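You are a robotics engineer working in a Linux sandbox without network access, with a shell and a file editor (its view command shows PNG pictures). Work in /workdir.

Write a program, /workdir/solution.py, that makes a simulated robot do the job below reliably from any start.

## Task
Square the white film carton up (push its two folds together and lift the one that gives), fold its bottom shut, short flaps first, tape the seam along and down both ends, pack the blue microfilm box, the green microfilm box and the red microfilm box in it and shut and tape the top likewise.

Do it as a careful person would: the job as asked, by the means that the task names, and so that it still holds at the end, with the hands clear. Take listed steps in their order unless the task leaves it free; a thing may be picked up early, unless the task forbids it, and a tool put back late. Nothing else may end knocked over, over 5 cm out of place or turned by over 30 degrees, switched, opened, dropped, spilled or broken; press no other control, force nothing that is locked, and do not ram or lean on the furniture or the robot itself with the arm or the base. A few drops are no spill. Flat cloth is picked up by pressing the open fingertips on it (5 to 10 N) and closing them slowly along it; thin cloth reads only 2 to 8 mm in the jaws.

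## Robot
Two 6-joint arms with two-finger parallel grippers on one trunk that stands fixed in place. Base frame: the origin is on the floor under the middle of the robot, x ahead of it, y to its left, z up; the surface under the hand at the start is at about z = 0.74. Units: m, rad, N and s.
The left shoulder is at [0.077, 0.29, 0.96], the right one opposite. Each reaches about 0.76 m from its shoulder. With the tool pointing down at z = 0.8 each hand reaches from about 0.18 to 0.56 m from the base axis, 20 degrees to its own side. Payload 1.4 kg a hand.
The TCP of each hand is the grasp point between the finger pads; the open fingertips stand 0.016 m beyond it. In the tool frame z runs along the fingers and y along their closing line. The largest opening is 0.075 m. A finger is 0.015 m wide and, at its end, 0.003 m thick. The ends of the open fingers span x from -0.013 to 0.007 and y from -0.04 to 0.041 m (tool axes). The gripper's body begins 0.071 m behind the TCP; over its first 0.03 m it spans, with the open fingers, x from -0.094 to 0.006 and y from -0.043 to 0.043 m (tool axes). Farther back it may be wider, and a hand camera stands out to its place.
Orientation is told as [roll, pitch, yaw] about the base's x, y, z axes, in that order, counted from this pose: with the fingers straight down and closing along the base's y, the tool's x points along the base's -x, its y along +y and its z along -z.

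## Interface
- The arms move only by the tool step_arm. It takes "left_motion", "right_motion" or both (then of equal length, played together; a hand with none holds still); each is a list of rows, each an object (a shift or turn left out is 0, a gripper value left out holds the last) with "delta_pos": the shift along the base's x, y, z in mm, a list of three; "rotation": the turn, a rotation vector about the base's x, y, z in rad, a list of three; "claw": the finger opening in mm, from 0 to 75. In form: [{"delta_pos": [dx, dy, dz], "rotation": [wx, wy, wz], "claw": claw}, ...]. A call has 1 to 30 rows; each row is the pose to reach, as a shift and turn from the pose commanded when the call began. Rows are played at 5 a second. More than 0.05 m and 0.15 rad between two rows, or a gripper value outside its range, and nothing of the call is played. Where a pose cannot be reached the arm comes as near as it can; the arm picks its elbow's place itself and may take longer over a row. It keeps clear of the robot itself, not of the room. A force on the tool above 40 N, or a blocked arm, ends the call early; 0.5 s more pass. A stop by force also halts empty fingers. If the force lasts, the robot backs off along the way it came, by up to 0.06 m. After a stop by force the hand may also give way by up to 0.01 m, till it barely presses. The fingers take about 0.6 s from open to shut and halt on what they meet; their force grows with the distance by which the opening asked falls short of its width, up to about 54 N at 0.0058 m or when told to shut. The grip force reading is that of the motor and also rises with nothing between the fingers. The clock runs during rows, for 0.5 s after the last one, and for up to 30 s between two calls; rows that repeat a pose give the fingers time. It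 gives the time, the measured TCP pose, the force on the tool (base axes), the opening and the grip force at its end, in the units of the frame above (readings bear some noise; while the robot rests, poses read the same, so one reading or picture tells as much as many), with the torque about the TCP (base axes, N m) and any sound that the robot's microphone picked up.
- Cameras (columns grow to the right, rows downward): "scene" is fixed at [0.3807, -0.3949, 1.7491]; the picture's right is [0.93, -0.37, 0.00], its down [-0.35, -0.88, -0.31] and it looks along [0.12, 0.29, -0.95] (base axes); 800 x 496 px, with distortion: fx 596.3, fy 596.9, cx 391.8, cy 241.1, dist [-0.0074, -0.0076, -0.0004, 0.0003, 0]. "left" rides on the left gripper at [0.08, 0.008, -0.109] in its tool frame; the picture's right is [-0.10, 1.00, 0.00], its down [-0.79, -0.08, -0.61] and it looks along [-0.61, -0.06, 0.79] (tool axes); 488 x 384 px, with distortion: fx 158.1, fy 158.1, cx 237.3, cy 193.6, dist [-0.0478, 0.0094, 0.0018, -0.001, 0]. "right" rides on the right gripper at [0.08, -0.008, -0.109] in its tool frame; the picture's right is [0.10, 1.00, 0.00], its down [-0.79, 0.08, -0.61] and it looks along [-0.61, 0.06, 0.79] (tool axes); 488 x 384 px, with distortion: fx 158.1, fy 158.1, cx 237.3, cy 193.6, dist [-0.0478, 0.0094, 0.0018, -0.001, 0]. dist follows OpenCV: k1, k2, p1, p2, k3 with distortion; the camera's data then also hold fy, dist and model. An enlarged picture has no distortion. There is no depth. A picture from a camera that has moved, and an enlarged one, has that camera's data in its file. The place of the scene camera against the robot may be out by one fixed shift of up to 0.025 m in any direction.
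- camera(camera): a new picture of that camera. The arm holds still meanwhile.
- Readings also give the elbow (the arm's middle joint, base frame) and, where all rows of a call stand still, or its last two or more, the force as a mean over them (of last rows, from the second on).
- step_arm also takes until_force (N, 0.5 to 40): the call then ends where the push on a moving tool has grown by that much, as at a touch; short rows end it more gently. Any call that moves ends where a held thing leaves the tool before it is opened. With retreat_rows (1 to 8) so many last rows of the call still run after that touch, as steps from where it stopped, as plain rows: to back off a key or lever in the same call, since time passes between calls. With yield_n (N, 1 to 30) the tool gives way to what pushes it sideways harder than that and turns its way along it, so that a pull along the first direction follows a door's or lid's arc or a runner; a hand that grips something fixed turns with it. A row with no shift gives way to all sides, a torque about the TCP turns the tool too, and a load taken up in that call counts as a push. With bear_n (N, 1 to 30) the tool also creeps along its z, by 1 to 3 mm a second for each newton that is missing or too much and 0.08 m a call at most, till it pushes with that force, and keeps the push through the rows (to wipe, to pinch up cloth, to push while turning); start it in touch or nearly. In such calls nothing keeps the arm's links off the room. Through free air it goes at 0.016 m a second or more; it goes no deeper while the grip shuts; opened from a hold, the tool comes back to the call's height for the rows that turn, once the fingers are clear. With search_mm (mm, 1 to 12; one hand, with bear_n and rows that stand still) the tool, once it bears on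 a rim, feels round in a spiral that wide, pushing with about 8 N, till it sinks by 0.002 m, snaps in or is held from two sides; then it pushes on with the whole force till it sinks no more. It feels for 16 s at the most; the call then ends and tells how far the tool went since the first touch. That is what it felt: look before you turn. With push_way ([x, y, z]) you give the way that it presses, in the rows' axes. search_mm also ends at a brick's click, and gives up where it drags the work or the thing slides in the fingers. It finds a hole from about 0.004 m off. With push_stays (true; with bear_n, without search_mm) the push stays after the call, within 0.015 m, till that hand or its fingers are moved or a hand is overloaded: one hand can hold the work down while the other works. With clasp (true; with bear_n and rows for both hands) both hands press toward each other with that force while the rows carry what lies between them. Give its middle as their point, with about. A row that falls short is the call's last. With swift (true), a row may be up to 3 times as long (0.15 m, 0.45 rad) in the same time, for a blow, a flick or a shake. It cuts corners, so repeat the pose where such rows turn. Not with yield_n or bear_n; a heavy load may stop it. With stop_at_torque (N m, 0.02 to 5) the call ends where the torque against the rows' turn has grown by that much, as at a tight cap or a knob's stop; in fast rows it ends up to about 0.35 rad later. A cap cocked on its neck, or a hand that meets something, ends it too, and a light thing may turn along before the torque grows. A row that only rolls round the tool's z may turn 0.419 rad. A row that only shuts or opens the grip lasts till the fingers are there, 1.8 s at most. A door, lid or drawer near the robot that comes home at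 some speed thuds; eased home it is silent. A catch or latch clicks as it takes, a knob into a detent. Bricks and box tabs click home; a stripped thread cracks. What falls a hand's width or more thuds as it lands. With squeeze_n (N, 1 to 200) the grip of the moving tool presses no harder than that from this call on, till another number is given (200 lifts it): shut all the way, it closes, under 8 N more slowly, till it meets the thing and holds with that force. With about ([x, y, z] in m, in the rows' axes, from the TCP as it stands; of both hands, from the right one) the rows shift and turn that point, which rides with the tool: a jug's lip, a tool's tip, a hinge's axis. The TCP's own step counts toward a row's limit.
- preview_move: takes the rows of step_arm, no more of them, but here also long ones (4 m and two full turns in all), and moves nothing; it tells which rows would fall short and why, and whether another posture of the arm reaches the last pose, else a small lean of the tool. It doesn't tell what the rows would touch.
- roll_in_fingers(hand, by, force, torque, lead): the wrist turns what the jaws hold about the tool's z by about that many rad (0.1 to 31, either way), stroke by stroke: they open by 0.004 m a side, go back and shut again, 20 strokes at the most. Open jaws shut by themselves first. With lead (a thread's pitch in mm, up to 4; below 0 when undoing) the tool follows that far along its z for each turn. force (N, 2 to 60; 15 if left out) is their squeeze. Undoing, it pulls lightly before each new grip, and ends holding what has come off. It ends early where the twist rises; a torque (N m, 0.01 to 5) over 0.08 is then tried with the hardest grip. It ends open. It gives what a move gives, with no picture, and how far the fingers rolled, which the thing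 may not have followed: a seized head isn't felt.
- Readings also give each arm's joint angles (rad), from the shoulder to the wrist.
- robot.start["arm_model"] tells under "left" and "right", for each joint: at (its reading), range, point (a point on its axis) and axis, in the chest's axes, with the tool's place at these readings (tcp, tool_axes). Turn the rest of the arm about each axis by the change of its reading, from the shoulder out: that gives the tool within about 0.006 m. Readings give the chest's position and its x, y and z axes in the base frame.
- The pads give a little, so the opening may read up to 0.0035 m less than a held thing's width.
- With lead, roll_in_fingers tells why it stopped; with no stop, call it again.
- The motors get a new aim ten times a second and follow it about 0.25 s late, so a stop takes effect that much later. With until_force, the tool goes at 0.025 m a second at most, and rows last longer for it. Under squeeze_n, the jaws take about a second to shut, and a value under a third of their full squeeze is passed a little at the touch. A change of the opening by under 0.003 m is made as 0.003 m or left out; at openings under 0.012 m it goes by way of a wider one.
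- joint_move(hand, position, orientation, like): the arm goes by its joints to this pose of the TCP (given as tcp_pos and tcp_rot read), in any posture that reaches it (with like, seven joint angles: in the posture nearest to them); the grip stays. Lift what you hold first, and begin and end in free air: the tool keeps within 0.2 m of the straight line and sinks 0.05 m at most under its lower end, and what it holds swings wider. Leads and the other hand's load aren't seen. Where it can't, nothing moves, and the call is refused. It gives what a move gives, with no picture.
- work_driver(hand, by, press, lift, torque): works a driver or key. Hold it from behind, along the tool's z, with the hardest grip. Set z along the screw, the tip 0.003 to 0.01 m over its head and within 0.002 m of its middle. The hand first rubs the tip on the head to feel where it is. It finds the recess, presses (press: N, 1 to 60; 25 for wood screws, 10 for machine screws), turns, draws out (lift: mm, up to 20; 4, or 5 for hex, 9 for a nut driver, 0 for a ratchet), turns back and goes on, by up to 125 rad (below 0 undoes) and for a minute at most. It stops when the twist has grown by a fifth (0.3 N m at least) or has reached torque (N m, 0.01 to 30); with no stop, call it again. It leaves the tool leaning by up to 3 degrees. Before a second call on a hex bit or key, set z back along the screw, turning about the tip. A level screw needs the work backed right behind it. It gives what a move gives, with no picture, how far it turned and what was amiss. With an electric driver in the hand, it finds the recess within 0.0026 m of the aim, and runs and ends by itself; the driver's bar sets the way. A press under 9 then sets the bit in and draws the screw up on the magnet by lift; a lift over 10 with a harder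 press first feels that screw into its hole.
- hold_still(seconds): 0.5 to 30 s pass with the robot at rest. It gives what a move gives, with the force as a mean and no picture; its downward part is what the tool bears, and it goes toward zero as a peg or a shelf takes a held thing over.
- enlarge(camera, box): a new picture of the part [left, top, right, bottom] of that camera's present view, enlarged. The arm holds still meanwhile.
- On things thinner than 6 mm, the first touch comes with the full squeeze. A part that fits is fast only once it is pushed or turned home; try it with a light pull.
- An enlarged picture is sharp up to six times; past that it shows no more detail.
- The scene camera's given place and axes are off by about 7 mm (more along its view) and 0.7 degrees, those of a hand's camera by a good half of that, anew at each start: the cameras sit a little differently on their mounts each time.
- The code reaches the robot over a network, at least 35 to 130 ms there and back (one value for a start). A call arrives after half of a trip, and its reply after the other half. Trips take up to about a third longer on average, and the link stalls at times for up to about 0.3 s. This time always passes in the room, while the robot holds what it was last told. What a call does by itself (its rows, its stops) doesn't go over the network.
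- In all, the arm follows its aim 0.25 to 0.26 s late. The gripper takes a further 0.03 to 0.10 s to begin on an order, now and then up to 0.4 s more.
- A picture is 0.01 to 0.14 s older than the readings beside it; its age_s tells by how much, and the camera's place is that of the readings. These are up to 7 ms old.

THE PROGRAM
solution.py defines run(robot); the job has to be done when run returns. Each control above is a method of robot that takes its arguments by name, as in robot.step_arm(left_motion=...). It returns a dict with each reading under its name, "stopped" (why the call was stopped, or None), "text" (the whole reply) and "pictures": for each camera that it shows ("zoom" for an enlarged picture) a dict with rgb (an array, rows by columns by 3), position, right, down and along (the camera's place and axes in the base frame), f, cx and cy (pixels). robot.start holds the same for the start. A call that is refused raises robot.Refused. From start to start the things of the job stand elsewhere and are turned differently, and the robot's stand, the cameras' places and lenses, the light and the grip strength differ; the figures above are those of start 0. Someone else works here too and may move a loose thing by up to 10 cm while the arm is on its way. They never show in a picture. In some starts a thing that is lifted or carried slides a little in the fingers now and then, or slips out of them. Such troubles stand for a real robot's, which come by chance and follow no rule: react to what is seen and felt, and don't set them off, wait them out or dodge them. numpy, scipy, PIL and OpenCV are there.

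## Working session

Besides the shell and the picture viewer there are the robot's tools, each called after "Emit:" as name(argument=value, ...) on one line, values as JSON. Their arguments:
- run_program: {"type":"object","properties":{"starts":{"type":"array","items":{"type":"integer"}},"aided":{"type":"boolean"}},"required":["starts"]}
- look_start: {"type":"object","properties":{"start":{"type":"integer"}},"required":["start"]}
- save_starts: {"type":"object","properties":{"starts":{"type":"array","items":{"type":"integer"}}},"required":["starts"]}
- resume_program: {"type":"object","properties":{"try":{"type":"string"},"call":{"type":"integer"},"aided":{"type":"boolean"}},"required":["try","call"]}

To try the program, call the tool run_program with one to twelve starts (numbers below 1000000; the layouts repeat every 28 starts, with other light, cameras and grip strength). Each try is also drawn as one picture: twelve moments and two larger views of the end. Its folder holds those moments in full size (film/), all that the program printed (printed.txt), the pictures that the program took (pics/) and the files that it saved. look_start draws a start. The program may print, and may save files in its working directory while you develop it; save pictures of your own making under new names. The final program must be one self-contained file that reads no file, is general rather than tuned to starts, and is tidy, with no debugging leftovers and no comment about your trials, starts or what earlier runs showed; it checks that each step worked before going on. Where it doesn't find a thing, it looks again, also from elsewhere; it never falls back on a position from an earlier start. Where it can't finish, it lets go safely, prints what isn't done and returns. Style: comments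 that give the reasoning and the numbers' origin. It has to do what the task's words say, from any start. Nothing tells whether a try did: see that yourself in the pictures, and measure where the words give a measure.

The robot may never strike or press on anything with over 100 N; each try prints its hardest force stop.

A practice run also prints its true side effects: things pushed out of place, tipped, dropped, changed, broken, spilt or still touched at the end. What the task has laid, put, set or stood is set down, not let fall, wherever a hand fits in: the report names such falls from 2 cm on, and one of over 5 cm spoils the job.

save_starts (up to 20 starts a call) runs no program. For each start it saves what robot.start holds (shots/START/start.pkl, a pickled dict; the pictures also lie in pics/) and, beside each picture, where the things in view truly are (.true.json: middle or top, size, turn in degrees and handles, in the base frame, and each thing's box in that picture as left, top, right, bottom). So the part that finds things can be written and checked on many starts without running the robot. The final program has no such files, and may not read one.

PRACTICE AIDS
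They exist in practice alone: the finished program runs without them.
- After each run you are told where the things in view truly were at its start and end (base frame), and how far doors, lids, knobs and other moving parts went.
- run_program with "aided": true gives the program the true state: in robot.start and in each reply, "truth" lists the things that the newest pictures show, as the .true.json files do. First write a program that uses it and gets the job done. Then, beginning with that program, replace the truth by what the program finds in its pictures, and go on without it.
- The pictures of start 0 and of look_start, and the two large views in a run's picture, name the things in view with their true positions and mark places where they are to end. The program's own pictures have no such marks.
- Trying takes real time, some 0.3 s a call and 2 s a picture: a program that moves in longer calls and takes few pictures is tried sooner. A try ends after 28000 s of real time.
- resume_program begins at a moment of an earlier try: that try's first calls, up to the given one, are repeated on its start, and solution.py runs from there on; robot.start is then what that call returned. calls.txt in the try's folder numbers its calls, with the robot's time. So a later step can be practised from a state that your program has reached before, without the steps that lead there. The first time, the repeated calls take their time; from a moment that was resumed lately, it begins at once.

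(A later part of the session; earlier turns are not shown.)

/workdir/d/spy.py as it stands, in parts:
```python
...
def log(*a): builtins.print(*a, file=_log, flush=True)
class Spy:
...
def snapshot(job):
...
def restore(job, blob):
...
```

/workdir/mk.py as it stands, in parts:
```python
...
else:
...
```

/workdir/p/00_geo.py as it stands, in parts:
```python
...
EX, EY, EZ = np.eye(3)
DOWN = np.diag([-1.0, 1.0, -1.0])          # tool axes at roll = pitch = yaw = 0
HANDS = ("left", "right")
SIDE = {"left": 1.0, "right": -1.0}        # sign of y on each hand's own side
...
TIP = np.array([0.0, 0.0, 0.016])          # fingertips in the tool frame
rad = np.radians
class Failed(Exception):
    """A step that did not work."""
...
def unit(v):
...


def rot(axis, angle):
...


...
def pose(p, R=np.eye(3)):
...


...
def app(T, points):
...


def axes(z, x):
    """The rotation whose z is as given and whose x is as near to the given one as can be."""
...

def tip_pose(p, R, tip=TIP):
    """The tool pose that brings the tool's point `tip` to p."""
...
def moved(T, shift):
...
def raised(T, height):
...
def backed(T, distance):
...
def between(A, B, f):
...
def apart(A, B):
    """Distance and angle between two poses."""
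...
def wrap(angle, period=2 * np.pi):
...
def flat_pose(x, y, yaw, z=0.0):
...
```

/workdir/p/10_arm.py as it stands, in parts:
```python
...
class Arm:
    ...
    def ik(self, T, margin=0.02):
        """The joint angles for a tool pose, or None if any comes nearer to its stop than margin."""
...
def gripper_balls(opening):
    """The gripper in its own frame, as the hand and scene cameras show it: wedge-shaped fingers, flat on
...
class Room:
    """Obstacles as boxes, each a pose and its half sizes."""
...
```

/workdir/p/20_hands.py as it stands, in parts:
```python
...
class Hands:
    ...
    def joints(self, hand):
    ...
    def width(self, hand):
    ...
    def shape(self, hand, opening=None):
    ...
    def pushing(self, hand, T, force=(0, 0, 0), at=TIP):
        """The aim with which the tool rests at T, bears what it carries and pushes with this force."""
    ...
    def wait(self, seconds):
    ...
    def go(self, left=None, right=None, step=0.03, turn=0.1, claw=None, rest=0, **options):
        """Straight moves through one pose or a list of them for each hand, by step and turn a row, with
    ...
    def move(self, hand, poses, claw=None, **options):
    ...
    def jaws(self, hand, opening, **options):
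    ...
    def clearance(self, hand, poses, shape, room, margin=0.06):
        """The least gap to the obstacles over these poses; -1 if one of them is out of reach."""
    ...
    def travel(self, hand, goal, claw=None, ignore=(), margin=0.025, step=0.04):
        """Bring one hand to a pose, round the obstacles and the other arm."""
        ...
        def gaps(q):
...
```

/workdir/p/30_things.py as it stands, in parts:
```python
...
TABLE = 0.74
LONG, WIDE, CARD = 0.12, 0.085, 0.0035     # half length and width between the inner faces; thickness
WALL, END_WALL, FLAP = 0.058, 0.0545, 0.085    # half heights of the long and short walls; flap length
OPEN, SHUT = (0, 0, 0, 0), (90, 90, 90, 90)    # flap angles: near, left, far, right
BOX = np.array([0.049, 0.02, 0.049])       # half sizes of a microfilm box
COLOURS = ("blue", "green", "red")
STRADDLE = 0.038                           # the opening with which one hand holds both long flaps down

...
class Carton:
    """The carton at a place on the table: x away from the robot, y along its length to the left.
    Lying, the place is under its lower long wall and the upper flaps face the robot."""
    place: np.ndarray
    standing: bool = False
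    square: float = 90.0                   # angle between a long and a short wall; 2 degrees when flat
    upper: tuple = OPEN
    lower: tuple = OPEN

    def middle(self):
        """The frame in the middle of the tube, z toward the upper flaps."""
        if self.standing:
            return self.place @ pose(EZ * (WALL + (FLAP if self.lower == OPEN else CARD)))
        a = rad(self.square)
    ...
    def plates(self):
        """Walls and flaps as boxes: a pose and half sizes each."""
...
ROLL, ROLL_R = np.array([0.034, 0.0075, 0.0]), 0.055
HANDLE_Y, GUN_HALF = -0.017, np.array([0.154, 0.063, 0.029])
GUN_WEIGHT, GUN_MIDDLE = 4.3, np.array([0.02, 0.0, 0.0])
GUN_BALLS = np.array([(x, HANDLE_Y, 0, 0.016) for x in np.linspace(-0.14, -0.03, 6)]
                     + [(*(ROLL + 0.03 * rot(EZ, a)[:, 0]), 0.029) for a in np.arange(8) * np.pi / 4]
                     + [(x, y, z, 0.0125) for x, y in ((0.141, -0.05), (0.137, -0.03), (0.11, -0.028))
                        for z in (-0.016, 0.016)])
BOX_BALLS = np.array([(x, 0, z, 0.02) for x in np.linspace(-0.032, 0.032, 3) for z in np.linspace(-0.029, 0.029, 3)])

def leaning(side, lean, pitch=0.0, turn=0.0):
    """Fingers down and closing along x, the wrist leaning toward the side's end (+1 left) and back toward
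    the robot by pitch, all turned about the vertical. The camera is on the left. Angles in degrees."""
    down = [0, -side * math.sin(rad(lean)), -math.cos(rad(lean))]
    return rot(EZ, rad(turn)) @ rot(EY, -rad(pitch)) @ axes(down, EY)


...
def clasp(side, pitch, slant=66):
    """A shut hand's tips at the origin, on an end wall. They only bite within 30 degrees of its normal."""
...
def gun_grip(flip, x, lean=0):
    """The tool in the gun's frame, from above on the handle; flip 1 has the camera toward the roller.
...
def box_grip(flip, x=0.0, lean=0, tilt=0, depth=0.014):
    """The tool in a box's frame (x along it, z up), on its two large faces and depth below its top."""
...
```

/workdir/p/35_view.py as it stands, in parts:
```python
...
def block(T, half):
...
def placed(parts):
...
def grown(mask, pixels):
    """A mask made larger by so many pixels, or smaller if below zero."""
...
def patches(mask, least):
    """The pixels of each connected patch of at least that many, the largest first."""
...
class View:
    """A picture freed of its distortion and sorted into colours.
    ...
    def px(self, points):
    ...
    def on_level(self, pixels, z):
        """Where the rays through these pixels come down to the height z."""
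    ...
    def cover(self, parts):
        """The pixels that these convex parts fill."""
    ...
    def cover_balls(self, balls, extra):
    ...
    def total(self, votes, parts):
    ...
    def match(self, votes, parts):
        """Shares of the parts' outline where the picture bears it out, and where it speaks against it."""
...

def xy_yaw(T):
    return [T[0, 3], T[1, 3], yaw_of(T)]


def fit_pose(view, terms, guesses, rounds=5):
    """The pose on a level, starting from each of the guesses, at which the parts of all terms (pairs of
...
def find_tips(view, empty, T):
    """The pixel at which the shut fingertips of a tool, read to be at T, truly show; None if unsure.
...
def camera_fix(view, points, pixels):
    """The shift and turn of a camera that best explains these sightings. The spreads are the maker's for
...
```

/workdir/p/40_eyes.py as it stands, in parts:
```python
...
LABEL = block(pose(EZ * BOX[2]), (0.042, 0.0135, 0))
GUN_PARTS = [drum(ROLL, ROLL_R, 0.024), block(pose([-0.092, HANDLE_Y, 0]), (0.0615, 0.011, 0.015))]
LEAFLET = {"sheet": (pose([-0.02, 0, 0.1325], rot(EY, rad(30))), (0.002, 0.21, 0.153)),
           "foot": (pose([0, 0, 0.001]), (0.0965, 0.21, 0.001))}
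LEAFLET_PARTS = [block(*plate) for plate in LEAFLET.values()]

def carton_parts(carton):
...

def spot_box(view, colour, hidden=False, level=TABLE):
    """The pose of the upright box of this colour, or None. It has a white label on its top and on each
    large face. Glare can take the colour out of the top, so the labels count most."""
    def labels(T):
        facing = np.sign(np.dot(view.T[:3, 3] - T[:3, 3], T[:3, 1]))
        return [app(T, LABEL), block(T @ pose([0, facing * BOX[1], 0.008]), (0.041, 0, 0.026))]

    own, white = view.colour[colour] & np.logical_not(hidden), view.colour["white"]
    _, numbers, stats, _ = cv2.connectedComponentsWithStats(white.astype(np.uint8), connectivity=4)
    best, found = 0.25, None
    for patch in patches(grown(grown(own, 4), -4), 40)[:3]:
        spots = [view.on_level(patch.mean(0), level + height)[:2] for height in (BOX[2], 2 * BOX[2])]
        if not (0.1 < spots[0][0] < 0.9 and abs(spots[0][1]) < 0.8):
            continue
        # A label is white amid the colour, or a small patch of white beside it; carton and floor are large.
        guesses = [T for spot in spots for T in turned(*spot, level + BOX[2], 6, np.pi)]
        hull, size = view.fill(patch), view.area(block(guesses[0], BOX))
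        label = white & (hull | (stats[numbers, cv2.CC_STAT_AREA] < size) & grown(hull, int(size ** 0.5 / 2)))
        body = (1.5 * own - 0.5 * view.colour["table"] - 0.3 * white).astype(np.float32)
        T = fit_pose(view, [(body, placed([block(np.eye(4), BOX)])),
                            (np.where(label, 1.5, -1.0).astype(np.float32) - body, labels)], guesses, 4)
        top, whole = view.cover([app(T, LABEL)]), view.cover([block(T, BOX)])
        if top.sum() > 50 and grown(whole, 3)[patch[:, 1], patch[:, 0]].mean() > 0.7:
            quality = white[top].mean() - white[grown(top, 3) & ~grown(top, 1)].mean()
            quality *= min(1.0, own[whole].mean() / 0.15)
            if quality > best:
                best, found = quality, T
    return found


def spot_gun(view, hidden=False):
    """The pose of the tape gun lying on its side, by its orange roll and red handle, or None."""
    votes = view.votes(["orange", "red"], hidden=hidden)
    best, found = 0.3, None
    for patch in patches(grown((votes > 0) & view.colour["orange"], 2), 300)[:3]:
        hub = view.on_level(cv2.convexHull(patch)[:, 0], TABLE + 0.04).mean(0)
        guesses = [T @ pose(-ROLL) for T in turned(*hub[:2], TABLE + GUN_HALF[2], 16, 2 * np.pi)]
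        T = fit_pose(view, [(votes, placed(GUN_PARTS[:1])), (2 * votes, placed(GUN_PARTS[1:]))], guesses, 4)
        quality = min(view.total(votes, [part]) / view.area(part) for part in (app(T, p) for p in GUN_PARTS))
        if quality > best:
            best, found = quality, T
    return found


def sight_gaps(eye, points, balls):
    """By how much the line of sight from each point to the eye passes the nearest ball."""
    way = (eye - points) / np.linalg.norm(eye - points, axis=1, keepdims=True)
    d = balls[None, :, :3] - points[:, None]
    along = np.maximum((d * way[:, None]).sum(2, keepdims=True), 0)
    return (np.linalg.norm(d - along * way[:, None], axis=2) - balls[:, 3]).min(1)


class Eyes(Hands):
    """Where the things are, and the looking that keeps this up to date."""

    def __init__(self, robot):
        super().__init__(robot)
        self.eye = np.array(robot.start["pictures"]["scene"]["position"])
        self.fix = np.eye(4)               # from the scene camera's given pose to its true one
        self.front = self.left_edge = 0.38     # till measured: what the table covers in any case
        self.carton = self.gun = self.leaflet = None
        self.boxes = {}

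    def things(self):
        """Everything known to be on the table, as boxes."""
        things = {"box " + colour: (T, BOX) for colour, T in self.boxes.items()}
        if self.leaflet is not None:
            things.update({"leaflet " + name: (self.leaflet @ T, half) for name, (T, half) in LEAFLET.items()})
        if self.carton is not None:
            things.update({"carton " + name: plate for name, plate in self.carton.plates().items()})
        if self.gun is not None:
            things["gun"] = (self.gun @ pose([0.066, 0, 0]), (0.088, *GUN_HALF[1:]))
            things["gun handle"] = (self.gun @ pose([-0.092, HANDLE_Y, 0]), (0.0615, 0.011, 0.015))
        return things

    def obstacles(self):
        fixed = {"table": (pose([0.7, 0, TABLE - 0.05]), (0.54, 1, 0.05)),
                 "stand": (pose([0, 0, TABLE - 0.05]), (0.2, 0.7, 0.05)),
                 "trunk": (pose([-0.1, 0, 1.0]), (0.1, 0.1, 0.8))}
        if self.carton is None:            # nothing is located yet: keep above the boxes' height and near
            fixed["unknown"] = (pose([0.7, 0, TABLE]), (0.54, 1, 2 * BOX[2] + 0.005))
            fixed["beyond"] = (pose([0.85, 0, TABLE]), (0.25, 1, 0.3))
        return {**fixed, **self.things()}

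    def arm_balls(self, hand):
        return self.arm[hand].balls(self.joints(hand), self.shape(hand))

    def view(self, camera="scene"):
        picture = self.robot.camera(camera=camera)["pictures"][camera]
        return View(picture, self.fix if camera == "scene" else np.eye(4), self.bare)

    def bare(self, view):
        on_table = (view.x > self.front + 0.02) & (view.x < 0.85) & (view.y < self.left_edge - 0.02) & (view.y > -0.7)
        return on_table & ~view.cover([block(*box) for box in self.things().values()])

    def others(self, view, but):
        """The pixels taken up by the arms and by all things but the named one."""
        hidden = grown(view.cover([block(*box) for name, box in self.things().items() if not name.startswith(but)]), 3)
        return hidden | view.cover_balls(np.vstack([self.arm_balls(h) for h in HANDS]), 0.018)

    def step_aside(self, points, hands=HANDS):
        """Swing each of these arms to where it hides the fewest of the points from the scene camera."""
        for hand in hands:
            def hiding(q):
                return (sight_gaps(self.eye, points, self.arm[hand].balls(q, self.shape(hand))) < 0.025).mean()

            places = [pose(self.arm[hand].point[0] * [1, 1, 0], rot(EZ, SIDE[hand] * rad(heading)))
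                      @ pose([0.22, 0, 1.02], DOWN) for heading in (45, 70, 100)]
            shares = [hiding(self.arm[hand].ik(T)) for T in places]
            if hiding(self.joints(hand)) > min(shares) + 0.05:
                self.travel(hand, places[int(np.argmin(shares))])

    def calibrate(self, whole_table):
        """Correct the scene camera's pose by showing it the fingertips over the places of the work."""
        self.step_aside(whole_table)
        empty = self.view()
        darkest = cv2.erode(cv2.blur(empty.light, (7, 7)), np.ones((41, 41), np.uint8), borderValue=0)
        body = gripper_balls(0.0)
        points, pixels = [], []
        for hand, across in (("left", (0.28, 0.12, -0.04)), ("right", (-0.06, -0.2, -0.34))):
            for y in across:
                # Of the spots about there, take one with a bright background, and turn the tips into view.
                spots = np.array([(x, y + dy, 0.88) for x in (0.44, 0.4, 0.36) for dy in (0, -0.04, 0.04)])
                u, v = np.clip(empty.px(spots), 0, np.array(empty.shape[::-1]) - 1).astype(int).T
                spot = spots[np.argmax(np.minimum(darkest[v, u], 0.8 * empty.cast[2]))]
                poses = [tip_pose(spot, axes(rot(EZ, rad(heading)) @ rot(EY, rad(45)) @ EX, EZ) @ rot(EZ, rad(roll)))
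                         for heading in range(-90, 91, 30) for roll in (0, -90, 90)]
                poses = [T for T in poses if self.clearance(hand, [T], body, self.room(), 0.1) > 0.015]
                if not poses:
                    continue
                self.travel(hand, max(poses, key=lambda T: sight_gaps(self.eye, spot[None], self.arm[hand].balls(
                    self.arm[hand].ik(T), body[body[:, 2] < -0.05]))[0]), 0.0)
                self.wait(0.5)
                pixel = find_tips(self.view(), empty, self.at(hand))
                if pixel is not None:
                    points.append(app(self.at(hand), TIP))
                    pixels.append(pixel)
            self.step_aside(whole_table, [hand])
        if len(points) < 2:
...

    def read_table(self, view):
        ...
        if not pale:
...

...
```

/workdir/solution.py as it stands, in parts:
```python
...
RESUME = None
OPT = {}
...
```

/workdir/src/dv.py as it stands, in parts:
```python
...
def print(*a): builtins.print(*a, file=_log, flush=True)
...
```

```bash
cd /workdir && python3 - <<'E'
s=open('p/40_eyes.py').read()
a=s.index('class Eyes(Hands):')
head=s[:a]
head=head.replace('''        if not (0.1 < spots[0][0] < 0.9 and abs(spots[0][1]) < 0.8):''','''        if not (0.1 < spots[0][0] < 0.9 and -0.3 < spots[0][1] < 0.8):      # farther right lies the red gun''')
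head=head.replace('''def spot_box(view, colour, hidden=False, level=TABLE):''','''def spot_box(view, colour, level=TABLE):''').replace("view.colour[colour] & np.logical_not(hidden), view","view.colour[colour], view")
head=head.replace("def spot_gun(view, hidden=False):","def spot_gun(view):").replace('''view.votes(["orange", "red"], hidden=hidden)''','''view.votes(["orange", "red"])''')
head=head.replace('''def sight_gaps(''','''def spot(view, name, near=None):
    """The pose of a loose thing, or None. A box is the same turned round, so it is told as near to `near`."""
    if name == "gun":
        return spot_gun(view)
    T = spot_box(view, name)
    if T is not None and near is not None and np.dot(T[:3, 0], near[:3, 0]) < 0:
        return T @ flat_pose(0, 0, np.pi)
    return T


def sight_gaps(''')
head=head.replace('''LEAFLET_PARTS = [''','''WORK_AREA = np.array([(x, y, TABLE + 0.03) for x in np.linspace(0.25, 0.65, 5) for y in np.linspace(-0.5, 0.35, 8)])
LEAFLET_PARTS = [''')
body='''class Eyes(Hands):
    """Where the things are, and the looking that keeps this up to date."""

    def __init__(self, robot):
        super().__init__(robot)
        self.eye = np.array(robot.start["pictures"]["scene"]["position"])
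        self.fix = np.eye(4)               # from the scene camera's given pose to its true one
        self.front = self.left_edge = 0.38     # till measured: what the table covers in any case
        self.carton = self.leaflet = None
        self.loose = {}                    # poses of the gun and of the boxes, by colour, while on the table

    def things(self):
        """Everything known to be on the table, as boxes."""
        things = {"%s %d" % (name, i): (T @ at, half) for name, T in self.loose.items()
                  for i, (at, half) in enumerate(KINDS[name].blocks)}
        if self.leaflet is not None:
            things.update({"leaflet " + name: (self.leaflet @ T, half) for name, (T, half) in LEAFLET.items()})
        if self.carton is not None:
            things.update({"carton " + name: plate for name, plate in self.carton.plates().items()})
        return things

    def obstacles(self):
        fixed = {"table": (pose([0.7, 0, TABLE - 0.05]), (0.54, 1, 0.05)),
                 "stand": (pose([0, 0, TABLE - 0.05]), (0.2, 0.7, 0.05)),
                 "trunk": (pose([-0.1, 0, 1.0]), (0.1, 0.1, 0.8))}
        if self.carton is None:            # nothing is located yet: keep above the boxes' height and near
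            fixed["unknown"] = (pose([0.7, 0, TABLE]), (0.54, 1, 2 * BOX[2] + 0.005))
            fixed["beyond"] = (pose([0.85, 0, TABLE]), (0.25, 1, 0.3))
        return {**fixed, **self.things()}

    def arm_balls(self):
        return np.vstack([self.arm[h].balls(self.joints(h), self.shape(h)) for h in HANDS])

    def view(self, camera="scene"):
        picture = self.robot.camera(camera=camera)["pictures"][camera]
        return View(picture, self.fix if camera == "scene" else np.eye(4), self.bare)

    def bare(self, view):
        on_table = (view.x > self.front + 0.02) & (view.x < 0.85) & (view.y < self.left_edge - 0.02) & (view.y > -0.7)
        return on_table & ~view.cover([block(*box) for box in self.things().values()])

    def others(self, view, but):
        """The pixels taken up by the arms and by all things but the named one."""
        hidden = grown(view.cover([block(*box) for name, box in self.things().items() if not name.startswith(but)]), 3)
        return hidden | view.cover_balls(self.arm_balls(), 0.018)

    def step_aside(self, points=WORK_AREA, hands=HANDS):
        """Swing each of these arms to where it hides the fewest of the points from the scene camera."""
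        for hand in hands:
            def hiding(q):
                return (sight_gaps(self.eye, points, self.arm[hand].balls(q, self.shape(hand))) < 0.025).mean()

            places = [pose(self.arm[hand].point[0] * [1, 1, 0], rot(EZ, SIDE[hand] * rad(heading)))
                      @ pose([0.22, 0, 1.02], DOWN) for heading in (45, 70, 100)]
            shares = [hiding(self.arm[hand].ik(T)) for T in places]
            if hiding(self.joints(hand)) > min(shares) + 0.05:
                self.travel(hand, places[int(np.argmin(shares))])

    def calibrate(self):
        """Correct the scene camera's pose by showing it the fingertips over the places of the work."""
        self.step_aside()
        empty = self.view()
        plain = cv2.blur((empty.colour["table"] | empty.colour["white"] & empty.open).astype(np.float32), (51, 51))
        body = gripper_balls(0.0)
        points, pixels = [], []
        for hand, across in (("left", (0.28, 0.12, -0.04)), ("right", (-0.06, -0.2, -0.34))):
            for y in across:
                # Of the places about there, take one with a plain background, and turn the tips into view.
                places = np.array([(x, y + dy, 0.88) for x in (0.44, 0.4, 0.36) for dy in (0, -0.04, 0.04)])
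                u, v = np.clip(empty.px(places), 0, np.array(empty.shape[::-1]) - 1).astype(int).T
                place = places[np.argmax(np.minimum(plain[v, u], 0.97))]
                poses = [tip_pose(place, axes(rot(EZ, rad(heading)) @ rot(EY, rad(45)) @ EX, EZ) @ rot(EZ, rad(roll)))
                         for heading in range(-90, 91, 30) for roll in (0, -90, 90)]
                poses = [T for T in poses if self.clearance(hand, [T], body, self.room(), 0.1) > 0.015]
                if not poses:
                    continue
                self.travel(hand, max(poses, key=lambda T: sight_gaps(self.eye, place[None], self.arm[hand].balls(
                    self.arm[hand].ik(T), body[body[:, 2] < -0.05]))[0]), 0.0)
                self.wait(0.5)
                pixel = find_tips(self.view(), empty, self.at(hand))
                if pixel is not None:
                    points.append(app(self.at(hand), TIP))
                    pixels.append(pixel)
            self.step_aside(hands=[hand])
        if len(points) < 2:
            raise Failed("the scene camera does not show the fingertips")
        self.fix = camera_fix(empty, np.array(points), np.array(pixels))

    def read_table(self, view):
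        """The table's edges, the flat carton and the leaflet: the near and the far one of two pale patches."""
        outline = view.on_level(view.outline, TABLE)
        self.front, self.left_edge = min(outline[:, 0].min(), 0.38), max(outline[:, 1].max(), 0.38)
        votes = view.votes(["white"], hidden=view.cover_balls(self.arm_balls(), 0.018))
        pale = [view.on_level(patch, TABLE)[:, :2] for patch in patches(grown(grown(votes > 0, 2), -7), 2500)]
        pale.sort(key=lambda patch: patch[:, 0].mean())
        if not pale:
            raise Failed("the carton is not in view")
        if len(pale) > 1:
            far = np.vstack(pale[1:])
            guesses = [flat_pose(far[:, 0].min() + 0.1, np.median(far[:, 1]) + dy, 0, TABLE) for dy in (-0.08, 0, 0.08)]
            near = view.cover([np.c_[pale[0], np.full(len(pale[0]), TABLE)]])
            self.leaflet = fit_pose(view, [(votes * ~grown(near, 10), placed(LEAFLET_PARTS))], guesses)
        # Flat, the carton reaches from its lower long wall to the right, so its middle lies WIDE to that side.
        middle, (width, height), angle = cv2.minAreaRect(pale[0].astype(np.float32))
        yaw = wrap(rad(angle + 90 * (width > height)), np.pi)
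        self.carton = Carton(flat_pose(*middle, yaw, TABLE) @ pose(EY * WIDE), square=FLAT)

    def fit_carton(self, view, shapes, wide=False):
        """Of these cartons, the one that fits the picture best when shifted and turned on the table."""
        votes = view.votes(["white", "orange"], hidden=self.others(view, "carton"))
        fitted = []
        for carton in shapes:
            parts = carton_parts(replace(carton, place=np.eye(4)))
            guesses = [carton.place @ flat_pose(0, 0, turn) for turn in ((0, -0.3, 0.3) if wide else (0,))]
            fitted.append(replace(carton, place=fit_pose(view, [(votes, placed(parts))], guesses)))
        best = max(fitted, key=lambda carton: view.total(votes, carton_parts(carton)))
        return best, view.match(votes, carton_parts(best))

    def find_carton(self, *shapes):
        """Take a clear look at the carton, which has its known shape or one of those given."""
        shapes = shapes or [self.carton]
        for points in (np.vstack(carton_parts(shapes[0])), WORK_AREA):
            self.step_aside(points)
            view = self.view()
            carton, (borne_out, gainsaid) = self.fit_carton(view, shapes, True)
            log("    carton", xy_yaw(carton.place), carton.square, carton.standing, round(borne_out, 2), round(gainsaid, 2))  #D
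            if borne_out > 0.3 and gainsaid < 0.25:
                self.carton = carton
                return view
        raise Failed("the carton is not seen as it should be")

    def check_carton(self):
        """With the hands about to touch it, make sure that nobody has moved the carton meanwhile."""
        shift, turn = apart(self.fit_carton(self.view(), [self.carton])[0].place, self.carton.place)
        log("    check", round(shift, 3), round(turn, 3))  #D
        if shift > 0.014 or turn > rad(5):
            raise Failed("the carton has moved")

    def find(self, name):
        """Look for a loose thing: a box with the scene camera first, then from above with a hand's. The
        gun lies where the scene picture ends."""
        hand = KINDS[name].hand
        self.loose.pop(name, None)
        for place in KINDS[name].lookouts:
            if place is None:
                self.step_aside()
            else:
                R = rot(EZ, SIDE[hand] * rad(20)) @ rot(EY, -rad(15)) @ axes(-EZ, -SIDE[hand] * EY)
                self.travel(hand, pose(place, R), JAWS_OPEN)
            T = spot(self.view(hand if place else "scene"), name)
            if T is not None:
                self.loose[name] = T
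                return
        raise Failed("the %s is not to be seen" % KINDS[name].title)

    def check_boxes(self, view):
        """Follow boxes that have been moved: those where the table now shows in their place."""
        for colour in COLOURS:
            if colour in self.loose:
                inside = grown(view.cover([block(self.loose[colour], BOX)]), -3)
                if (view.colour["table"] & inside).sum() > 0.3 * inside.sum():
                    self.find(colour)
'''
open('p/40_eyes.py','w').write(head+body)

s=open('p/30_things.py').read()
s=s.replace('''STRADDLE = 0.038''','''FLAT = 2.0                                 # degrees between the walls of the flat carton
JAWS_OPEN = 0.072
STRADDLE = 0.038''').replace("# angle between a long and a short wall; 2 degrees when flat","# angle between a long and a short wall")
s=s.replace('''HANDLE_Y, GUN_HALF = -0.017, np.array([0.154, 0.063, 0.029])
GUN_WEIGHT, GUN_MIDDLE = 4.3, np.array([0.02, 0.0, 0.0])
''','''HANDLE_Y, GUN_HALF = -0.017, np.array([0.154, 0.063, 0.029])
HANDLE = (pose([-0.092, HANDLE_Y, 0]), (0.0615, 0.011, 0.015))
''')
s=s.replace('''def leaning(side''','''@dataclass(frozen=True)
class Kind:
    """What is needed to find, grip and carry a loose thing."""
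    title: str
    hand: str
    lookouts: list                         # where that hand looks for it; None is the scene camera
    blocks: list                           # its shape as an obstacle
    balls: np.ndarray                      # and as a load
    width: float                           # in the jaws
    squeeze: float
    weight: float
    middle: tuple = (0, 0, 0)


KINDS = {colour: Kind(colour + " box", "left", [None, (0.36, 0.22, 1.0), (0.42, 0.04, 1.02), (0.4, 0.4, 1.0)],
                      [(np.eye(4), BOX)], BOX_BALLS, 0.04, 20, 1.5) for colour in COLOURS}
KINDS["gun"] = Kind("tape gun", "right", [(0.42, -0.5, 0.96), (0.32, -0.42, 1.0), (0.42, -0.6, 0.96), None],
                    [(pose([0.066, 0, 0]), (0.088, *GUN_HALF[1:])), HANDLE], GUN_BALLS, 0.022, 200, 4.3, (0.02, 0, 0))


def leaning(side''')
open('p/30_things.py','w').write(s)
s=open('p/40_eyes.py').read()
s=s.replace("block(pose([-0.092, HANDLE_Y, 0]), (0.0615, 0.011, 0.015))]","block(*HANDLE)]")
open('p/40_eyes.py','w').write(s)
E
cat > p/50_carry.py <<'E'


# ---------------------------------------------------------------- taking and setting down

HOVER = 0.065                              # from here the hand's camera shows the whole thing between the fingers
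# Grips in the order of preference. Far things are only reached with a leaning or tilted hand.
GUN_GRIPS = [gun_grip(-1, x, lean) for lean in (0, 15, 30, 45) for x in (-0.07, -0.1)]
TAPING_GRIP = gun_grip(1, -0.05)           # near the roll, so that the roller's lever on the wrist is short
UPRIGHT_GRIPS = [box_grip(1), box_grip(-1)]
BOX_GRIPS = [box_grip(flip, x, lean, tilt, 0.02) for tilt in (0, 10, -10, 20, -20, 30, -30, 40, -40)
             for lean in (0, 20, -20, 40, -40, 60, -60) for x in (0, -0.022, 0.022) for flip in (1, -1)]


class Carrier(Eyes):
    """Takes loose things and sets them down."""

    def __init__(self, robot):
        super().__init__(robot)
        self.held = {}                     # hand: name, grip and where the thing was taken from

    def fits(self, name, T, grip, room, least=0.012):
        """Whether the open hand can come down to this grip on the thing at T, and lift it."""
        poses = [T @ grip, backed(T @ grip, HOVER), raised(T @ grip, 0.03)]
        return self.clearance(KINDS[name].hand, poses, gripper_balls(JAWS_OPEN), room, 0.08) > least

    def take(self, name, choose):
        """Grip a thing as choose(pose) says and lift it a little. The hand's camera has the last word on
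        where it is, as it may have been moved while the arm was on its way."""
        kind = KINDS[name]
        hand = kind.hand
        for _ in range(6):
            if name not in self.loose:
                self.find(name)
            before = self.loose[name]
            grip = choose(before)
            self.travel(hand, backed(before @ grip, HOVER), JAWS_OPEN, margin=0.02)
            seen = spot(self.view(hand), name, before)
            log("    take", name, xy_yaw(before), seen is not None and xy_yaw(seen))  #D
            if seen is None:
                del self.loose[name]
                continue
            self.loose[name] = seen
            shift, turn = apart(before, seen)
            if shift > 0.035 or turn > rad(20):
                continue
            T = self.loose[name] = between(before, seen, 0.9 if name == "gun" else 0.6)
            self.move(hand, [backed(T @ grip, HOVER - 0.015), T @ grip], step=0.012, turn=0.06, rest=1)
            self.jaws(hand, 0.0, squeeze_n=kind.squeeze)
            self.wait(0.5)
            log("    width", self.width(hand))  #D
            if not -0.006 < self.width(hand) - kind.width < 0.016:
                self.jaws(hand, JAWS_OPEN)
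                self.move(hand, backed(T @ grip, HOVER), step=0.02)
                continue
            self.held[hand] = name, grip, self.loose.pop(name)
            self.carry(hand, grip, kind.balls, kind.weight, kind.middle)
            self.move(hand, self.pushing(hand, raised(T @ grip, 0.03)), step=0.01, rest=2)
            self.check_grip(hand)
            return
        raise Failed("the %s could not be gripped" % kind.title)

    def check_grip(self, hand):
        kind = KINDS[self.held[hand][0]]
        if self.width(hand) < kind.width - 0.008:
            raise Failed("the %s has slipped out of the fingers" % kind.title)

    def set_down(self, hand, T):
        """Stand what the hand holds at T. It aims 3 mm low, so that the thing rests before the jaws open."""
        name, grip, _ = self.held[hand]
        self.travel(hand, raised(T @ grip, 0.03), margin=0.02, step=0.03)
        self.check_grip(hand)
        self.move(hand, self.pushing(hand, raised(T @ grip, -0.003)), step=0.008, rest=2)
        self.release(hand)
        self.move(hand, T @ grip, JAWS_OPEN, rest=3)
        self.loose[name] = T
        self.move(hand, backed(T @ grip, HOVER), step=0.02)

    def release(self, hand):
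        del self.held[hand]
        self.carry(hand)

    def shift(self, name, grips, places):
        """Move a thing to the first of these places to which one of the grips can bring it."""
        chosen = []

        def choose(T):
            room = self.room([name])
            chosen[:] = self.plan_shift(name, T, grips, places, room) or self.plan_shift(name, T, grips, places, room, 0.003)
            if not chosen:
                raise Failed("no grip reaches the " + KINDS[name].title)
            return chosen[0]

        self.take(name, choose)
        self.set_down(KINDS[name].hand, chosen[1])

    def plan_shift(self, name, T, grips, places, room, least=0.012):
        for grip in grips:
            if self.fits(name, T, grip, room, least):
                for place in places:
                    if self.fits(name, place, grip, room, least):
                        return grip, place
        return ()

    def free_at(self, name, T, room, gap):
        balls = KINDS[name].balls
        return room.gaps(np.c_[app(T, balls[:, :3]), balls[:, 3]]).min() > gap
E
cat > p/60_job.py <<'E'


# ---------------------------------------------------------------- the job

BENCH_Y = -0.165        # the carton is worked on here, where the right hand can lead the gun round both ends
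PACK_Y = 0.06           # and packed here, where the left hand reaches straight down into all of it
CLEAR_Y = 0.228         # clasping the carton, the left wrist comes down as far out as BENCH_Y + 0.37


class Job(Carrier):
    def __init__(self, robot):
        super().__init__(robot)
        self.gun_home = None
        self.packed = []

    def lying_place(self):
        """Lying, the carton is 0.286 m long; that fits between the table's edge and the leaflet."""
        return flat_pose(max(0.44, self.front + 0.16), BENCH_Y, 0, TABLE)

    def standing_place(self, y=BENCH_Y, yaw=5):
        """A turn of 5 degrees keeps both arms away from their joints' stops while folding and taping."""
        return flat_pose(max(0.43, self.front + 0.1), y, rad(yaw), TABLE)

    def gun_places(self):
        """Out of the right arm's way, and turned so that it can be taken for taping."""
        room = self.room(["gun", "table", "stand"])
        places = [flat_pose(max(0.42, self.front + 0.07), y, rad(yaw), TABLE + GUN_HALF[2])
                  for y in (-0.6, -0.62, -0.64, -0.66) for yaw in (50, 35)]
        return [T for T in places if self.free_at("gun", T, room, 0.015)]

    def survey(self):
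        self.calibrate()
        view = self.view()
        self.read_table(view)
        seen = {colour: spot(view, colour) for colour in COLOURS}
        self.loose = {colour: T for colour, T in seen.items() if T is not None}
        self.find_carton()
        for name in KINDS:
            if name not in self.loose:
                self.find(name)

    def park_gun(self):
        def remember():
            if self.gun_home is None:
                self.gun_home = self.held["right"][2]

        self.shift("gun", GUN_GRIPS, self.gun_places(), remember)

    def park_boxes(self):
        """Stand the boxes where they leave room for the work, and can be taken from straight above."""
        carton = Carton(self.standing_place(PACK_Y, 0), True, lower=SHUT)

        def parked(colour, T):
            later = Room({**{name: box for name, box in self.obstacles().items()
                             if not name.startswith((colour, "carton"))}, **carton.plates()})
            corners = block(T, BOX)
            return (corners[:, 1].min() > CLEAR_Y and corners[:, 1].max() < self.left_edge + 0.01
                    and any(self.fits(colour, T, grip, later) for grip in UPRIGHT_GRIPS))

        for _ in range(6):
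            waiting = [c for c in COLOURS if c not in self.packed and not parked(c, self.loose[c])]
            if not waiting:
                return
            plans = []
            for colour in waiting:
                room = self.room([colour, "table", "stand"])
                places = [flat_pose(x, y, rad(yaw), TABLE + BOX[2]) for y in (0.32, 0.37, 0.43)
                          for x in np.arange(max(self.front + 0.04, 0.3), 0.58, 0.02) for yaw in (90, 270)]
                places = [T for T in places if self.free_at(colour, T, room, 0.034) and parked(colour, T)]
                for rank, least in enumerate((0.012, 0.003)):
                    plan = self.plan_shift(colour, self.loose[colour], BOX_GRIPS, places, self.room([colour]), least)
                    if plan:
                        plans.append((rank, -self.loose[colour][1, 3], colour, places))
                        break
            if not plans:
                raise Failed("no grip reaches the %s box" % waiting[0])
            self.shift(min(plans)[2], BOX_GRIPS, min(plans)[3])
        raise Failed("the boxes are still in the way")

    def drag(self):
        """Slide the flat carton to the bench under a fingertip of each hand."""
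        goal = self.lying_place()
        for _ in range(4):
            self.look()
            start = self.carton.place
            shift, turn = apart(start, goal)
            if shift < 0.022 and turn < rad(6):
                return

            def tips(place, height, force=0.0):
                poses = []
                for hand, y in zip(HANDS, (0.07, -0.2)):
                    point = app(place, [-0.03, y, height])
                    out = (point - self.arm[hand].point[0]) * [1, 1, 0]
                    lean = np.interp(np.linalg.norm(out), [0.4, 0.56], [0, rad(22)])
                    R = axes(unit(out) * math.sin(lean) - EZ * math.cos(lean), -out)
                    poses.append(self.pushing(hand, tip_pose(point, R), -force * EZ))
                return poses

            for hand, T in zip(HANDS, tips(start, 0.05)):
                self.travel(hand, T, 0.0)
            self.check_carton()
            self.go(*tips(start, 0.012), step=0.01)
            self.go(*tips(start, 0.004, 5), step=0.004, rest=2)
            way = [tips(between(start, goal, f), 0.004, 5) for f in np.linspace(0.1, 1, 10)]
            self.go(*map(list, zip(*way)), step=0.012, rest=3)
            self.carton.place = goal
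            self.go(*[raised(self.at(h), 0.04) for h in HANDS], step=0.01)
        raise Failed("the flat carton does not follow the fingers")

    def look(self, *shapes):
        self.check_boxes(self.find_carton(*shapes))

    def square(self):
        """The left fingertip holds the lower layer by the ledge where its long flap sticks out, 4 mm
        beyond the short flap above. The right one pushes the right fold toward the left one and, as it
        gives, lifts it along its arc. A crease only keeps 90 degrees after a bend to 135 held for 25 s."""
        place = self.carton.place

        def left(x, z):
            return place @ tip_pose([x, 0, z], leaning(1, 0, 29))

        def right(point, angle=0):
            tilt = np.interp(angle, [0, 50, 90, 170], [0.25, 0.6, 0.7, 0.4])
            return place @ tip_pose(point, rot(EX, tilt) @ rot(EY, -0.4) @ DOWN, (0, 0.003, 0.016))

        def arc(angle, r=0.155):
            way = rot(EX, -rad(angle))
            return right([0, -LONG, 0.003] + way @ [0, -r, -np.interp(angle, [0, 20], [-low, 0.004])], angle)

        self.travel("left", left(-0.11, 0.04), 0.0)
        self.travel("right", right([0, -0.303, 0.04]), 0.0)
        self.check_carton()
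        # The fingertips are not quite where they are read, so both feel for their level first.
        self.go(left(-0.11, 0.022), right([0, -0.303, 0.014]), step=0.01)
        self.go(left(-0.11, 0), right([0, -0.303, -0.008]), step=0.004, rest=1)
        top = app(self.at("left"), TIP)[2] - TABLE
        low = app(self.at("right"), (0, 0.003, 0.016))[2] - TABLE
        log("    levels", top - 0.0112, low)  #D
        self.move("left", [left(-0.11, top + 0.01), left(-0.165, top + 0.01), left(-0.165, top - 0.004)], step=0.01)
        self.move("left", left(-0.134, top - 0.004), step=0.004)
        self.go(left(-0.132, top - 0.02), right([0, -0.303, low + 0.002]), step=0.004)
        self.move("right", [arc(angle) for angle in (*range(0, 20, 2), *range(20, 136, 5))], step=0.01)
        self.wait(25)
        self.move("right", [arc(angle) for angle in range(130, 74, -5)] + [arc(65, 0.2)])
        self.move("left", [left(-0.15, top + 0.03), left(-0.19, top + 0.06)], step=0.015)
        self.carton.square = 90.0
        self.look(*[replace(self.carton, square=angle) for angle in (90, 80, 100, 65, 45, 25, FLAT)])
        if abs(self.carton.square - 90) > 10:
            raise Failed("the carton has not stayed square")

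    def roll(self, goal):
        """Turn the carton by a quarter, top away from the robot, and set it down at goal. It hangs between
        two fingertips on its end walls. They are set off its centre of mass so that it swings most of
        the way round when lifted; lowering it about its far edge does the rest."""
        carton = self.carton
        if carton.standing:
            pivot, edge, hang = np.array([-0.055, 0, 0.152]), WIDE + CARD, 68
            after, near = Carton(goal, upper=carton.lower, lower=carton.upper), WALL + FLAP
        else:
            taped = carton.lower == SHUT
            pivot = np.array([-0.04, 0, 0.098]) if taped else np.array([-0.038, 0, 0.0945])
            edge, hang = (WALL + CARD, 68) if taped else (WALL + FLAP, 76)
            after, near = replace(carton, place=goal, standing=True, square=90.0), WIDE + CARD
        if not carton.standing:
            pivot[1] = carton.middle()[1, 3] - carton.place[1, 3]

        def tips(axle, back=0.0, press=0.0, lift=0.0):
            return [self.pushing(h, axle @ pose(SIDE[h] * (LONG + CARD + back) * EY) @ clasp(SIDE[h], 30),
                                 lift * EZ - SIDE[h] * press * axle[:3, 1]) for h in HANDS]

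        def carry(axles, step):
            self.go(*map(list, zip(*[tips(axle, 0, 7, 0.6) for axle in axles])), step=step, rest=2)

        axle = carton.place @ pose(pivot)
        for hand, T in zip(HANDS, tips(axle, 0.028)):
            self.travel(hand, T, 0.0, margin=0.018)
        self.check_carton()
        self.go(*tips(axle), step=0.01)
        self.go(*tips(axle, 0, 7), step=0.005, rest=2)
        gap = np.linalg.norm(app(self.at("left"), TIP) - app(self.at("right"), TIP))
        log("    gap", gap)  #D
        arm = np.array([pivot[0] - edge, 0, pivot[2]])
        arc = [goal @ pose(rot(EY, rad(angle)) @ arm - near * EX) for angle in np.linspace(hang, 90, 5)]
        height = np.linalg.norm(arm) + 0.012
        carry([carton.place @ pose([pivot[0] + 0.04, 0, height])], 0.008)
        carry([moved(arc[0], [-0.01, 0, TABLE + height - arc[0][2, 3]])], 0.012)
        self.wait(1)
        carry(arc, 0.008)
        self.go(*tips(arc[-1], 0.004), step=0.006)
        self.go(*tips(arc[-1], 0.03), step=0.015)
        self.carton = after
        self.look(after, replace(carton, place=goal))
        if self.carton.standing != after.standing:
            raise Failed("the carton has not turned over")

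    def steps(self):
        return [("finding the things", self.survey),
                ("moving the tape gun aside", self.park_gun),
                ("moving the boxes aside", self.park_boxes),
                ("pulling the flat carton into reach", self.drag),
                ("squaring the carton", self.square),
                ("standing it bottom up", lambda: self.roll(self.standing_place()))]
E
python3 - <<'E'
s=open('/workdir/p/50_carry.py').read()
s=s.replace("def shift(self, name, grips, places):","def shift(self, name, grips, places, then=lambda: None):").replace("        self.take(name, choose)\n","        self.take(name, choose)\n        then()\n")
open('/workdir/p/50_carry.py','w').write(s)
E
cat > d/run.py <<'E'
def truth_line(robot):
    T = robot.truth; o = ''
    if 'carton' in T:
        t = T['carton']; o += 'C %s yaw %s tilt %s' % (t['centre'], t['yaw'], t['tilt'])
        o += ''.join(' %s=%.0f' % (n.split()[1][:2] + n.split()[2][0], t['now']) for n, t in sorted(T.items()) if 'now' in t and abs(t['now']) > 2.5 and n not in ('carton back wall', 'carton right wall'))
    for n, t in T.items():
        if 'box' in n or 'gun' in n: o += ' | %s %s %.0f%s' % (n[0] if 'box' in n else 'G', t['centre'], t['yaw'], ' TILT %s' % t['tilt'] if t['tilt'] else '')
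    return o
def run(robot):
    first = 0
    if RESUME:
        rec = pickle.loads(zlib.decompress(base64.b64decode(RESUME))); first = rec['step']
        robot.start = {**rec['start'], **robot.start, 'pictures': rec['start']['pictures']}
    robot = Spy(robot); job = Job(robot); robot.job = job
    start = {k: v for k, v in robot.start.items() if k not in ('pictures', 'text', 'truth')}
    start['pictures'] = {'scene': {'position': robot.start['pictures']['scene']['position']}}
    if RESUME: restore(job, rec['snapshot'])
    f = open('steps.pkl', 'wb')
    for k, (name, step) in enumerate(job.steps()):
        if k < first or k > OPT.get('until', 99): continue
        pickle.dump(dict(step=k, name=name, t=robot.t, snapshot=job.snapshot(), start=start), f); f.flush()
        robot.tag = name; log('== %d %s t=%.0f cpu=%.0f' % (k, name, robot.t, _time.process_time()))
        try:
            ok = job.attempt(name, step) if OPT.get('retry') else (step(), True)[1]
        except Exception:
            log(traceback.format_exc()); ok = False; builtins.print('FAIL', k, name, traceback.format_exc().splitlines()[-1])
        log('   ', truth_line(robot))
        if not ok:
            for c in ('scene', 'left', 'right'): robot.camera(camera=c)
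            break
    else:
        k = OPT.get('until', 98) + 1
        pickle.dump(dict(step=k, name='next', t=robot.t, snapshot=job.snapshot(), start=start), f); f.flush()
        builtins.print('ok t=%.0f' % robot.t)
E
sed -i 's/^def xy_yaw(T):/def xy_yaw(T):/; s/    return \[T\[0, 3\], T\[1, 3\], yaw_of(T)\]/    return np.array([T[0, 3], T[1, 3], yaw_of(T)])/' p/35_view.py
echo 'def log(*a): print(*a)' >> dev.py
python3 mk.py && echo built
```

```text
built
```

Emit:
run_program(starts=[0,3], aided=true)

```text
start 0: the program ran to its end; ended at 300 s after 124 calls; force stops 0; side effects: film carton right is still touched; film carton left is still touched; picture: runs/052_start0/film.png
truly, at the start (base frame, m): blue microfilm box middle [0.567, 0.081, 0.789], turned -43.0 degrees; white film carton inside top [0.431, -0.14, 0.828], turned -84.0 degrees; green microfilm box middle [0.513, 0.218, 0.789], turned -129.0 degrees; red microfilm box middle [0.404, 0.153, 0.789], turned 63.0 degrees; white film carton left bottom flap middle [0.382, -0.11, 0.749], turned to 0.0 degrees (shut 90.0, open 0.0); white film carton front bottom flap middle [0.382, -0.146, 0.742], turned to 0.0 degrees (shut 90.0, open 0.0); white film carton left wall middle [0.479, -0.1, 0.749], turned to 2.0 degrees (shut 90.0, open 0.0); white film carton back bottom flap middle [0.4, -0.314, 0.752], turned to 0.0 degrees (shut 90.0, open 0.0); white film carton back wall middle [0.5, -0.304, 0.752], turned to 178.0 degrees (shut 90.0, open 0.0); white film carton left top flap middle [0.576, -0.09, 0.749], turned to 0.0 degrees (shut 90.0, open 0.0); white film carton front top flap middle [0.583, -0.124, 0.742], turned to 0.0 degrees (shut 90.0, open 0.0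); white film carton back top flap middle [0.601, -0.293, 0.752], turned to 0.0 degrees (shut 90.0, open 0.0)
truly, at the end (base frame, m): white film carton middle [0.355, -0.176, 0.863], turned -87.0 degrees; blue microfilm box middle [0.515, 0.321, 0.789], turned 88.0 degrees; white film carton inside top [0.398, -0.171, 0.955], turned -87.0 degrees; green microfilm box middle [0.339, 0.319, 0.789], turned 86.0 degrees; red microfilm box middle [0.421, 0.316, 0.789], turned 87.0 degrees; white film carton left wall middle [0.419, -0.039, 0.907], turned to 97.1 degrees (shut 90.0, open 0.0); white film carton right wall middle [0.433, -0.282, 0.915], turned to 97.1 degrees (shut 90.0, open 0.0); white film carton right bottom flap middle [0.378, -0.283, 0.995], turned to -0.0 degrees (shut 90.0, open 0.0); white film carton left bottom flap middle [0.365, -0.04, 0.988], turned to 0.2 degrees (shut 90.0, open 0.0); white film carton left top flap middle [0.474, -0.038, 0.826], turned to 0.0 degrees (shut 90.0, open 0.0); white film carton right top flap middle [0.487, -0.281, 0.834], turned to -0.0 degrees (shut 90.0, open 0.0); white film carton back wall middle [0.497, -0.144, 0.959], turned to 82.9 degrees (shut 90.0, open 0.0); white film carton front bottom flap middle [0.299, -0.177, 0.947], turned to 0.0 degrees (shut 90.0, open 0.0); white film carton back bottom flap middle [0.44, -0.145, 1.043], turned to 0.0 degrees (shut 90.0, open 0.0); white film carton back top flap middle [0.553, -0.144, 0.875], turned to 0.0 degrees (shut 90.0, open 0.0); white film carton front top flap middle [0.413, -0.176, 0.779], turned to 0.9 degrees (shut 90.0, open 0.0)
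truly, parts that move: white film carton left bottom flap turns from 90 (shut) to 0 (open) degrees: 0 at the start, 0 to 0.4 on the way, 0.2 at the end; white film carton front bottom flap turns from 90 (shut) to 0 (open) degrees: 0 at the start, 0 to 0.3 on the way, 0 at the end; white film carton left wall turns from 90 (shut) to 0 (open) degrees: 2 at the start, 2 to 132.9 on the way, 97.1 at the end; white film carton back bottom flap turns from 90 (shut) to 0 (open) degrees: 0 at the start, 0 to 0 on the way, 0 at the end; white film carton back wall turns from 90 (shut) to 0 (open) degrees: 178 at the start, 47.1 to 178 on the way, 82.9 at the end; white film carton left top flap turns from 90 (shut) to 0 (open) degrees: 0 at the start, 0 to 0 on the way, 0 at the end; white film carton front top flap turns from 90 (shut) to 0 (open) degrees: 0 at the start, 0 to 0.9 on the way, 0.9 at the end; white film carton back top flap turns from 90 (shut) to 0 (open) degrees: 0 at the start, 0 to 0 on the way, 0 at the end
FAIL 5 standing it bottom up <run_path>.Failed: a move was cut short: out of reach

start 3: the program ran to its end; ended at 232 s after 106 calls; force stops 0; side effects: none; picture: runs/052_start3/film.png
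truly, at the start (base frame, m): white film carton middle [0.366, -0.088, 0.742], turned -58.0 degrees; blue microfilm box middle [0.314, 0.274, 0.789], turned -16.0 degrees; white film carton inside top [0.322, -0.115, 0.828], turned -58.0 degrees; green microfilm box middle [0.409, 0.144, 0.789], turned -93.0 degrees; red microfilm box middle [0.557, 0.227, 0.789], turned 4.0 degrees; white film carton left bottom flap middle [0.265, -0.11, 0.749], turned to 0.0 degrees (shut 90.0, open 0.0); white film carton left wall middle [0.347, -0.058, 0.749], turned to 2.0 degrees (shut 90.0, open 0.0); white film carton front bottom flap middle [0.281, -0.142, 0.742], turned to 0.0 degrees (shut 90.0, open 0.0); white film carton left top flap middle [0.429, -0.006, 0.749], turned to 0.0 degrees (shut 90.0, open 0.0); white film carton front top flap middle [0.452, -0.033, 0.742], turned to 0.0 degrees (shut 90.0, open 0.0); white film carton back bottom flap middle [0.372, -0.285, 0.752], turned to 0.0 degrees (shut 90.0, open 0.0); white film carton back wall middle [0.457, -0.231, 0.752], turned to 178.0 degrees (shut 90.0, open 0.0); white film carton right bottom flap middle [0.394, -0.313, 0.745], turned to -0.0 degrees (shut 90.0, open 0.0); white film carton back top flap middle [0.543, -0.177, 0.752], turned to 0.0 degrees (shut 90.0, open 0.0)
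truly, at the end (base frame, m): white film carton middle [0.433, -0.145, 0.742], turned -86.0 degrees; blue microfilm box middle [0.3, 0.321, 0.789], turned -90.0 degrees; white film carton inside top [0.381, -0.149, 0.828], turned -86.0 degrees; green microfilm box middle [0.48, 0.324, 0.789], turned -90.0 degrees; red microfilm box middle [0.401, 0.318, 0.789], turned 90.0 degrees; white film carton front bottom flap middle [0.332, -0.152, 0.742], turned to 0.1 degrees (shut 90.0, open 0.0); white film carton left bottom flap middle [0.334, -0.117, 0.749], turned to 0.0 degrees (shut 90.0, open 0.0); white film carton right wall middle [0.447, -0.35, 0.745], turned to 2.0 degrees (shut 90.0, open 0.0); red tape gun middle [0.421, -0.592, 0.769], turned 53.0 degrees; white film carton right bottom flap middle [0.35, -0.356, 0.745], turned to -0.0 degrees (shut 90.0, open 0.0); white film carton left wall middle [0.431, -0.11, 0.749], turned to 2.0 degrees (shut 90.0, open 0.0); white film carton back wall middle [0.445, -0.315, 0.752], turned to 178.0 degrees (shut 90.0, open 0.0); white film carton back bottom flap middle [0.343, -0.321, 0.752], turned to 0.0 degrees (shut 90.0, open 0.0); white film carton back top flap middle [0.546, -0.308, 0.752], turned to 0.0 degrees (shut 90.0, open 0.0); white film carton left top flap middle [0.528, -0.104, 0.749], turned to 0.0 degrees (shut 90.0, open 0.0); white film carton front top flap middle [0.534, -0.139, 0.742], turned to 0.0 degrees (shut 90.0, open 0.0)
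truly, parts that move: white film carton left bottom flap turns from 90 (shut) to 0 (open) degrees: 0 at the start, 0 to 0 on the way, 0 at the end; white film carton left wall turns from 90 (shut) to 0 (open) degrees: 2 at the start, 2 to 2 on the way, 2 at the end; white film carton front bottom flap turns from 90 (shut) to 0 (open) degrees: 0 at the start, 0 to 0.1 on the way, 0.1 at the end; white film carton left top flap turns from 90 (shut) to 0 (open) degrees: 0 at the start, 0 to 0 on the way, 0 at the end; white film carton front top flap turns from 90 (shut) to 0 (open) degrees: 0 at the start, 0 to 0 on the way, 0 at the end; white film carton back bottom flap turns from 90 (shut) to 0 (open) degrees: 0 at the start, 0 to 0 on the way, 0 at the end; white film carton back wall turns from 90 (shut) to 0 (open) degrees: 178 at the start, 178 to 178 on the way, 178 at the end; white film carton right bottom flap turns from 90 (shut) to 0 (open) degrees: -0 at the start, -0 to -0 on the way, -0 at the end
FAIL 4 squaring the carton <run_path>.Failed: the carton has moved
```

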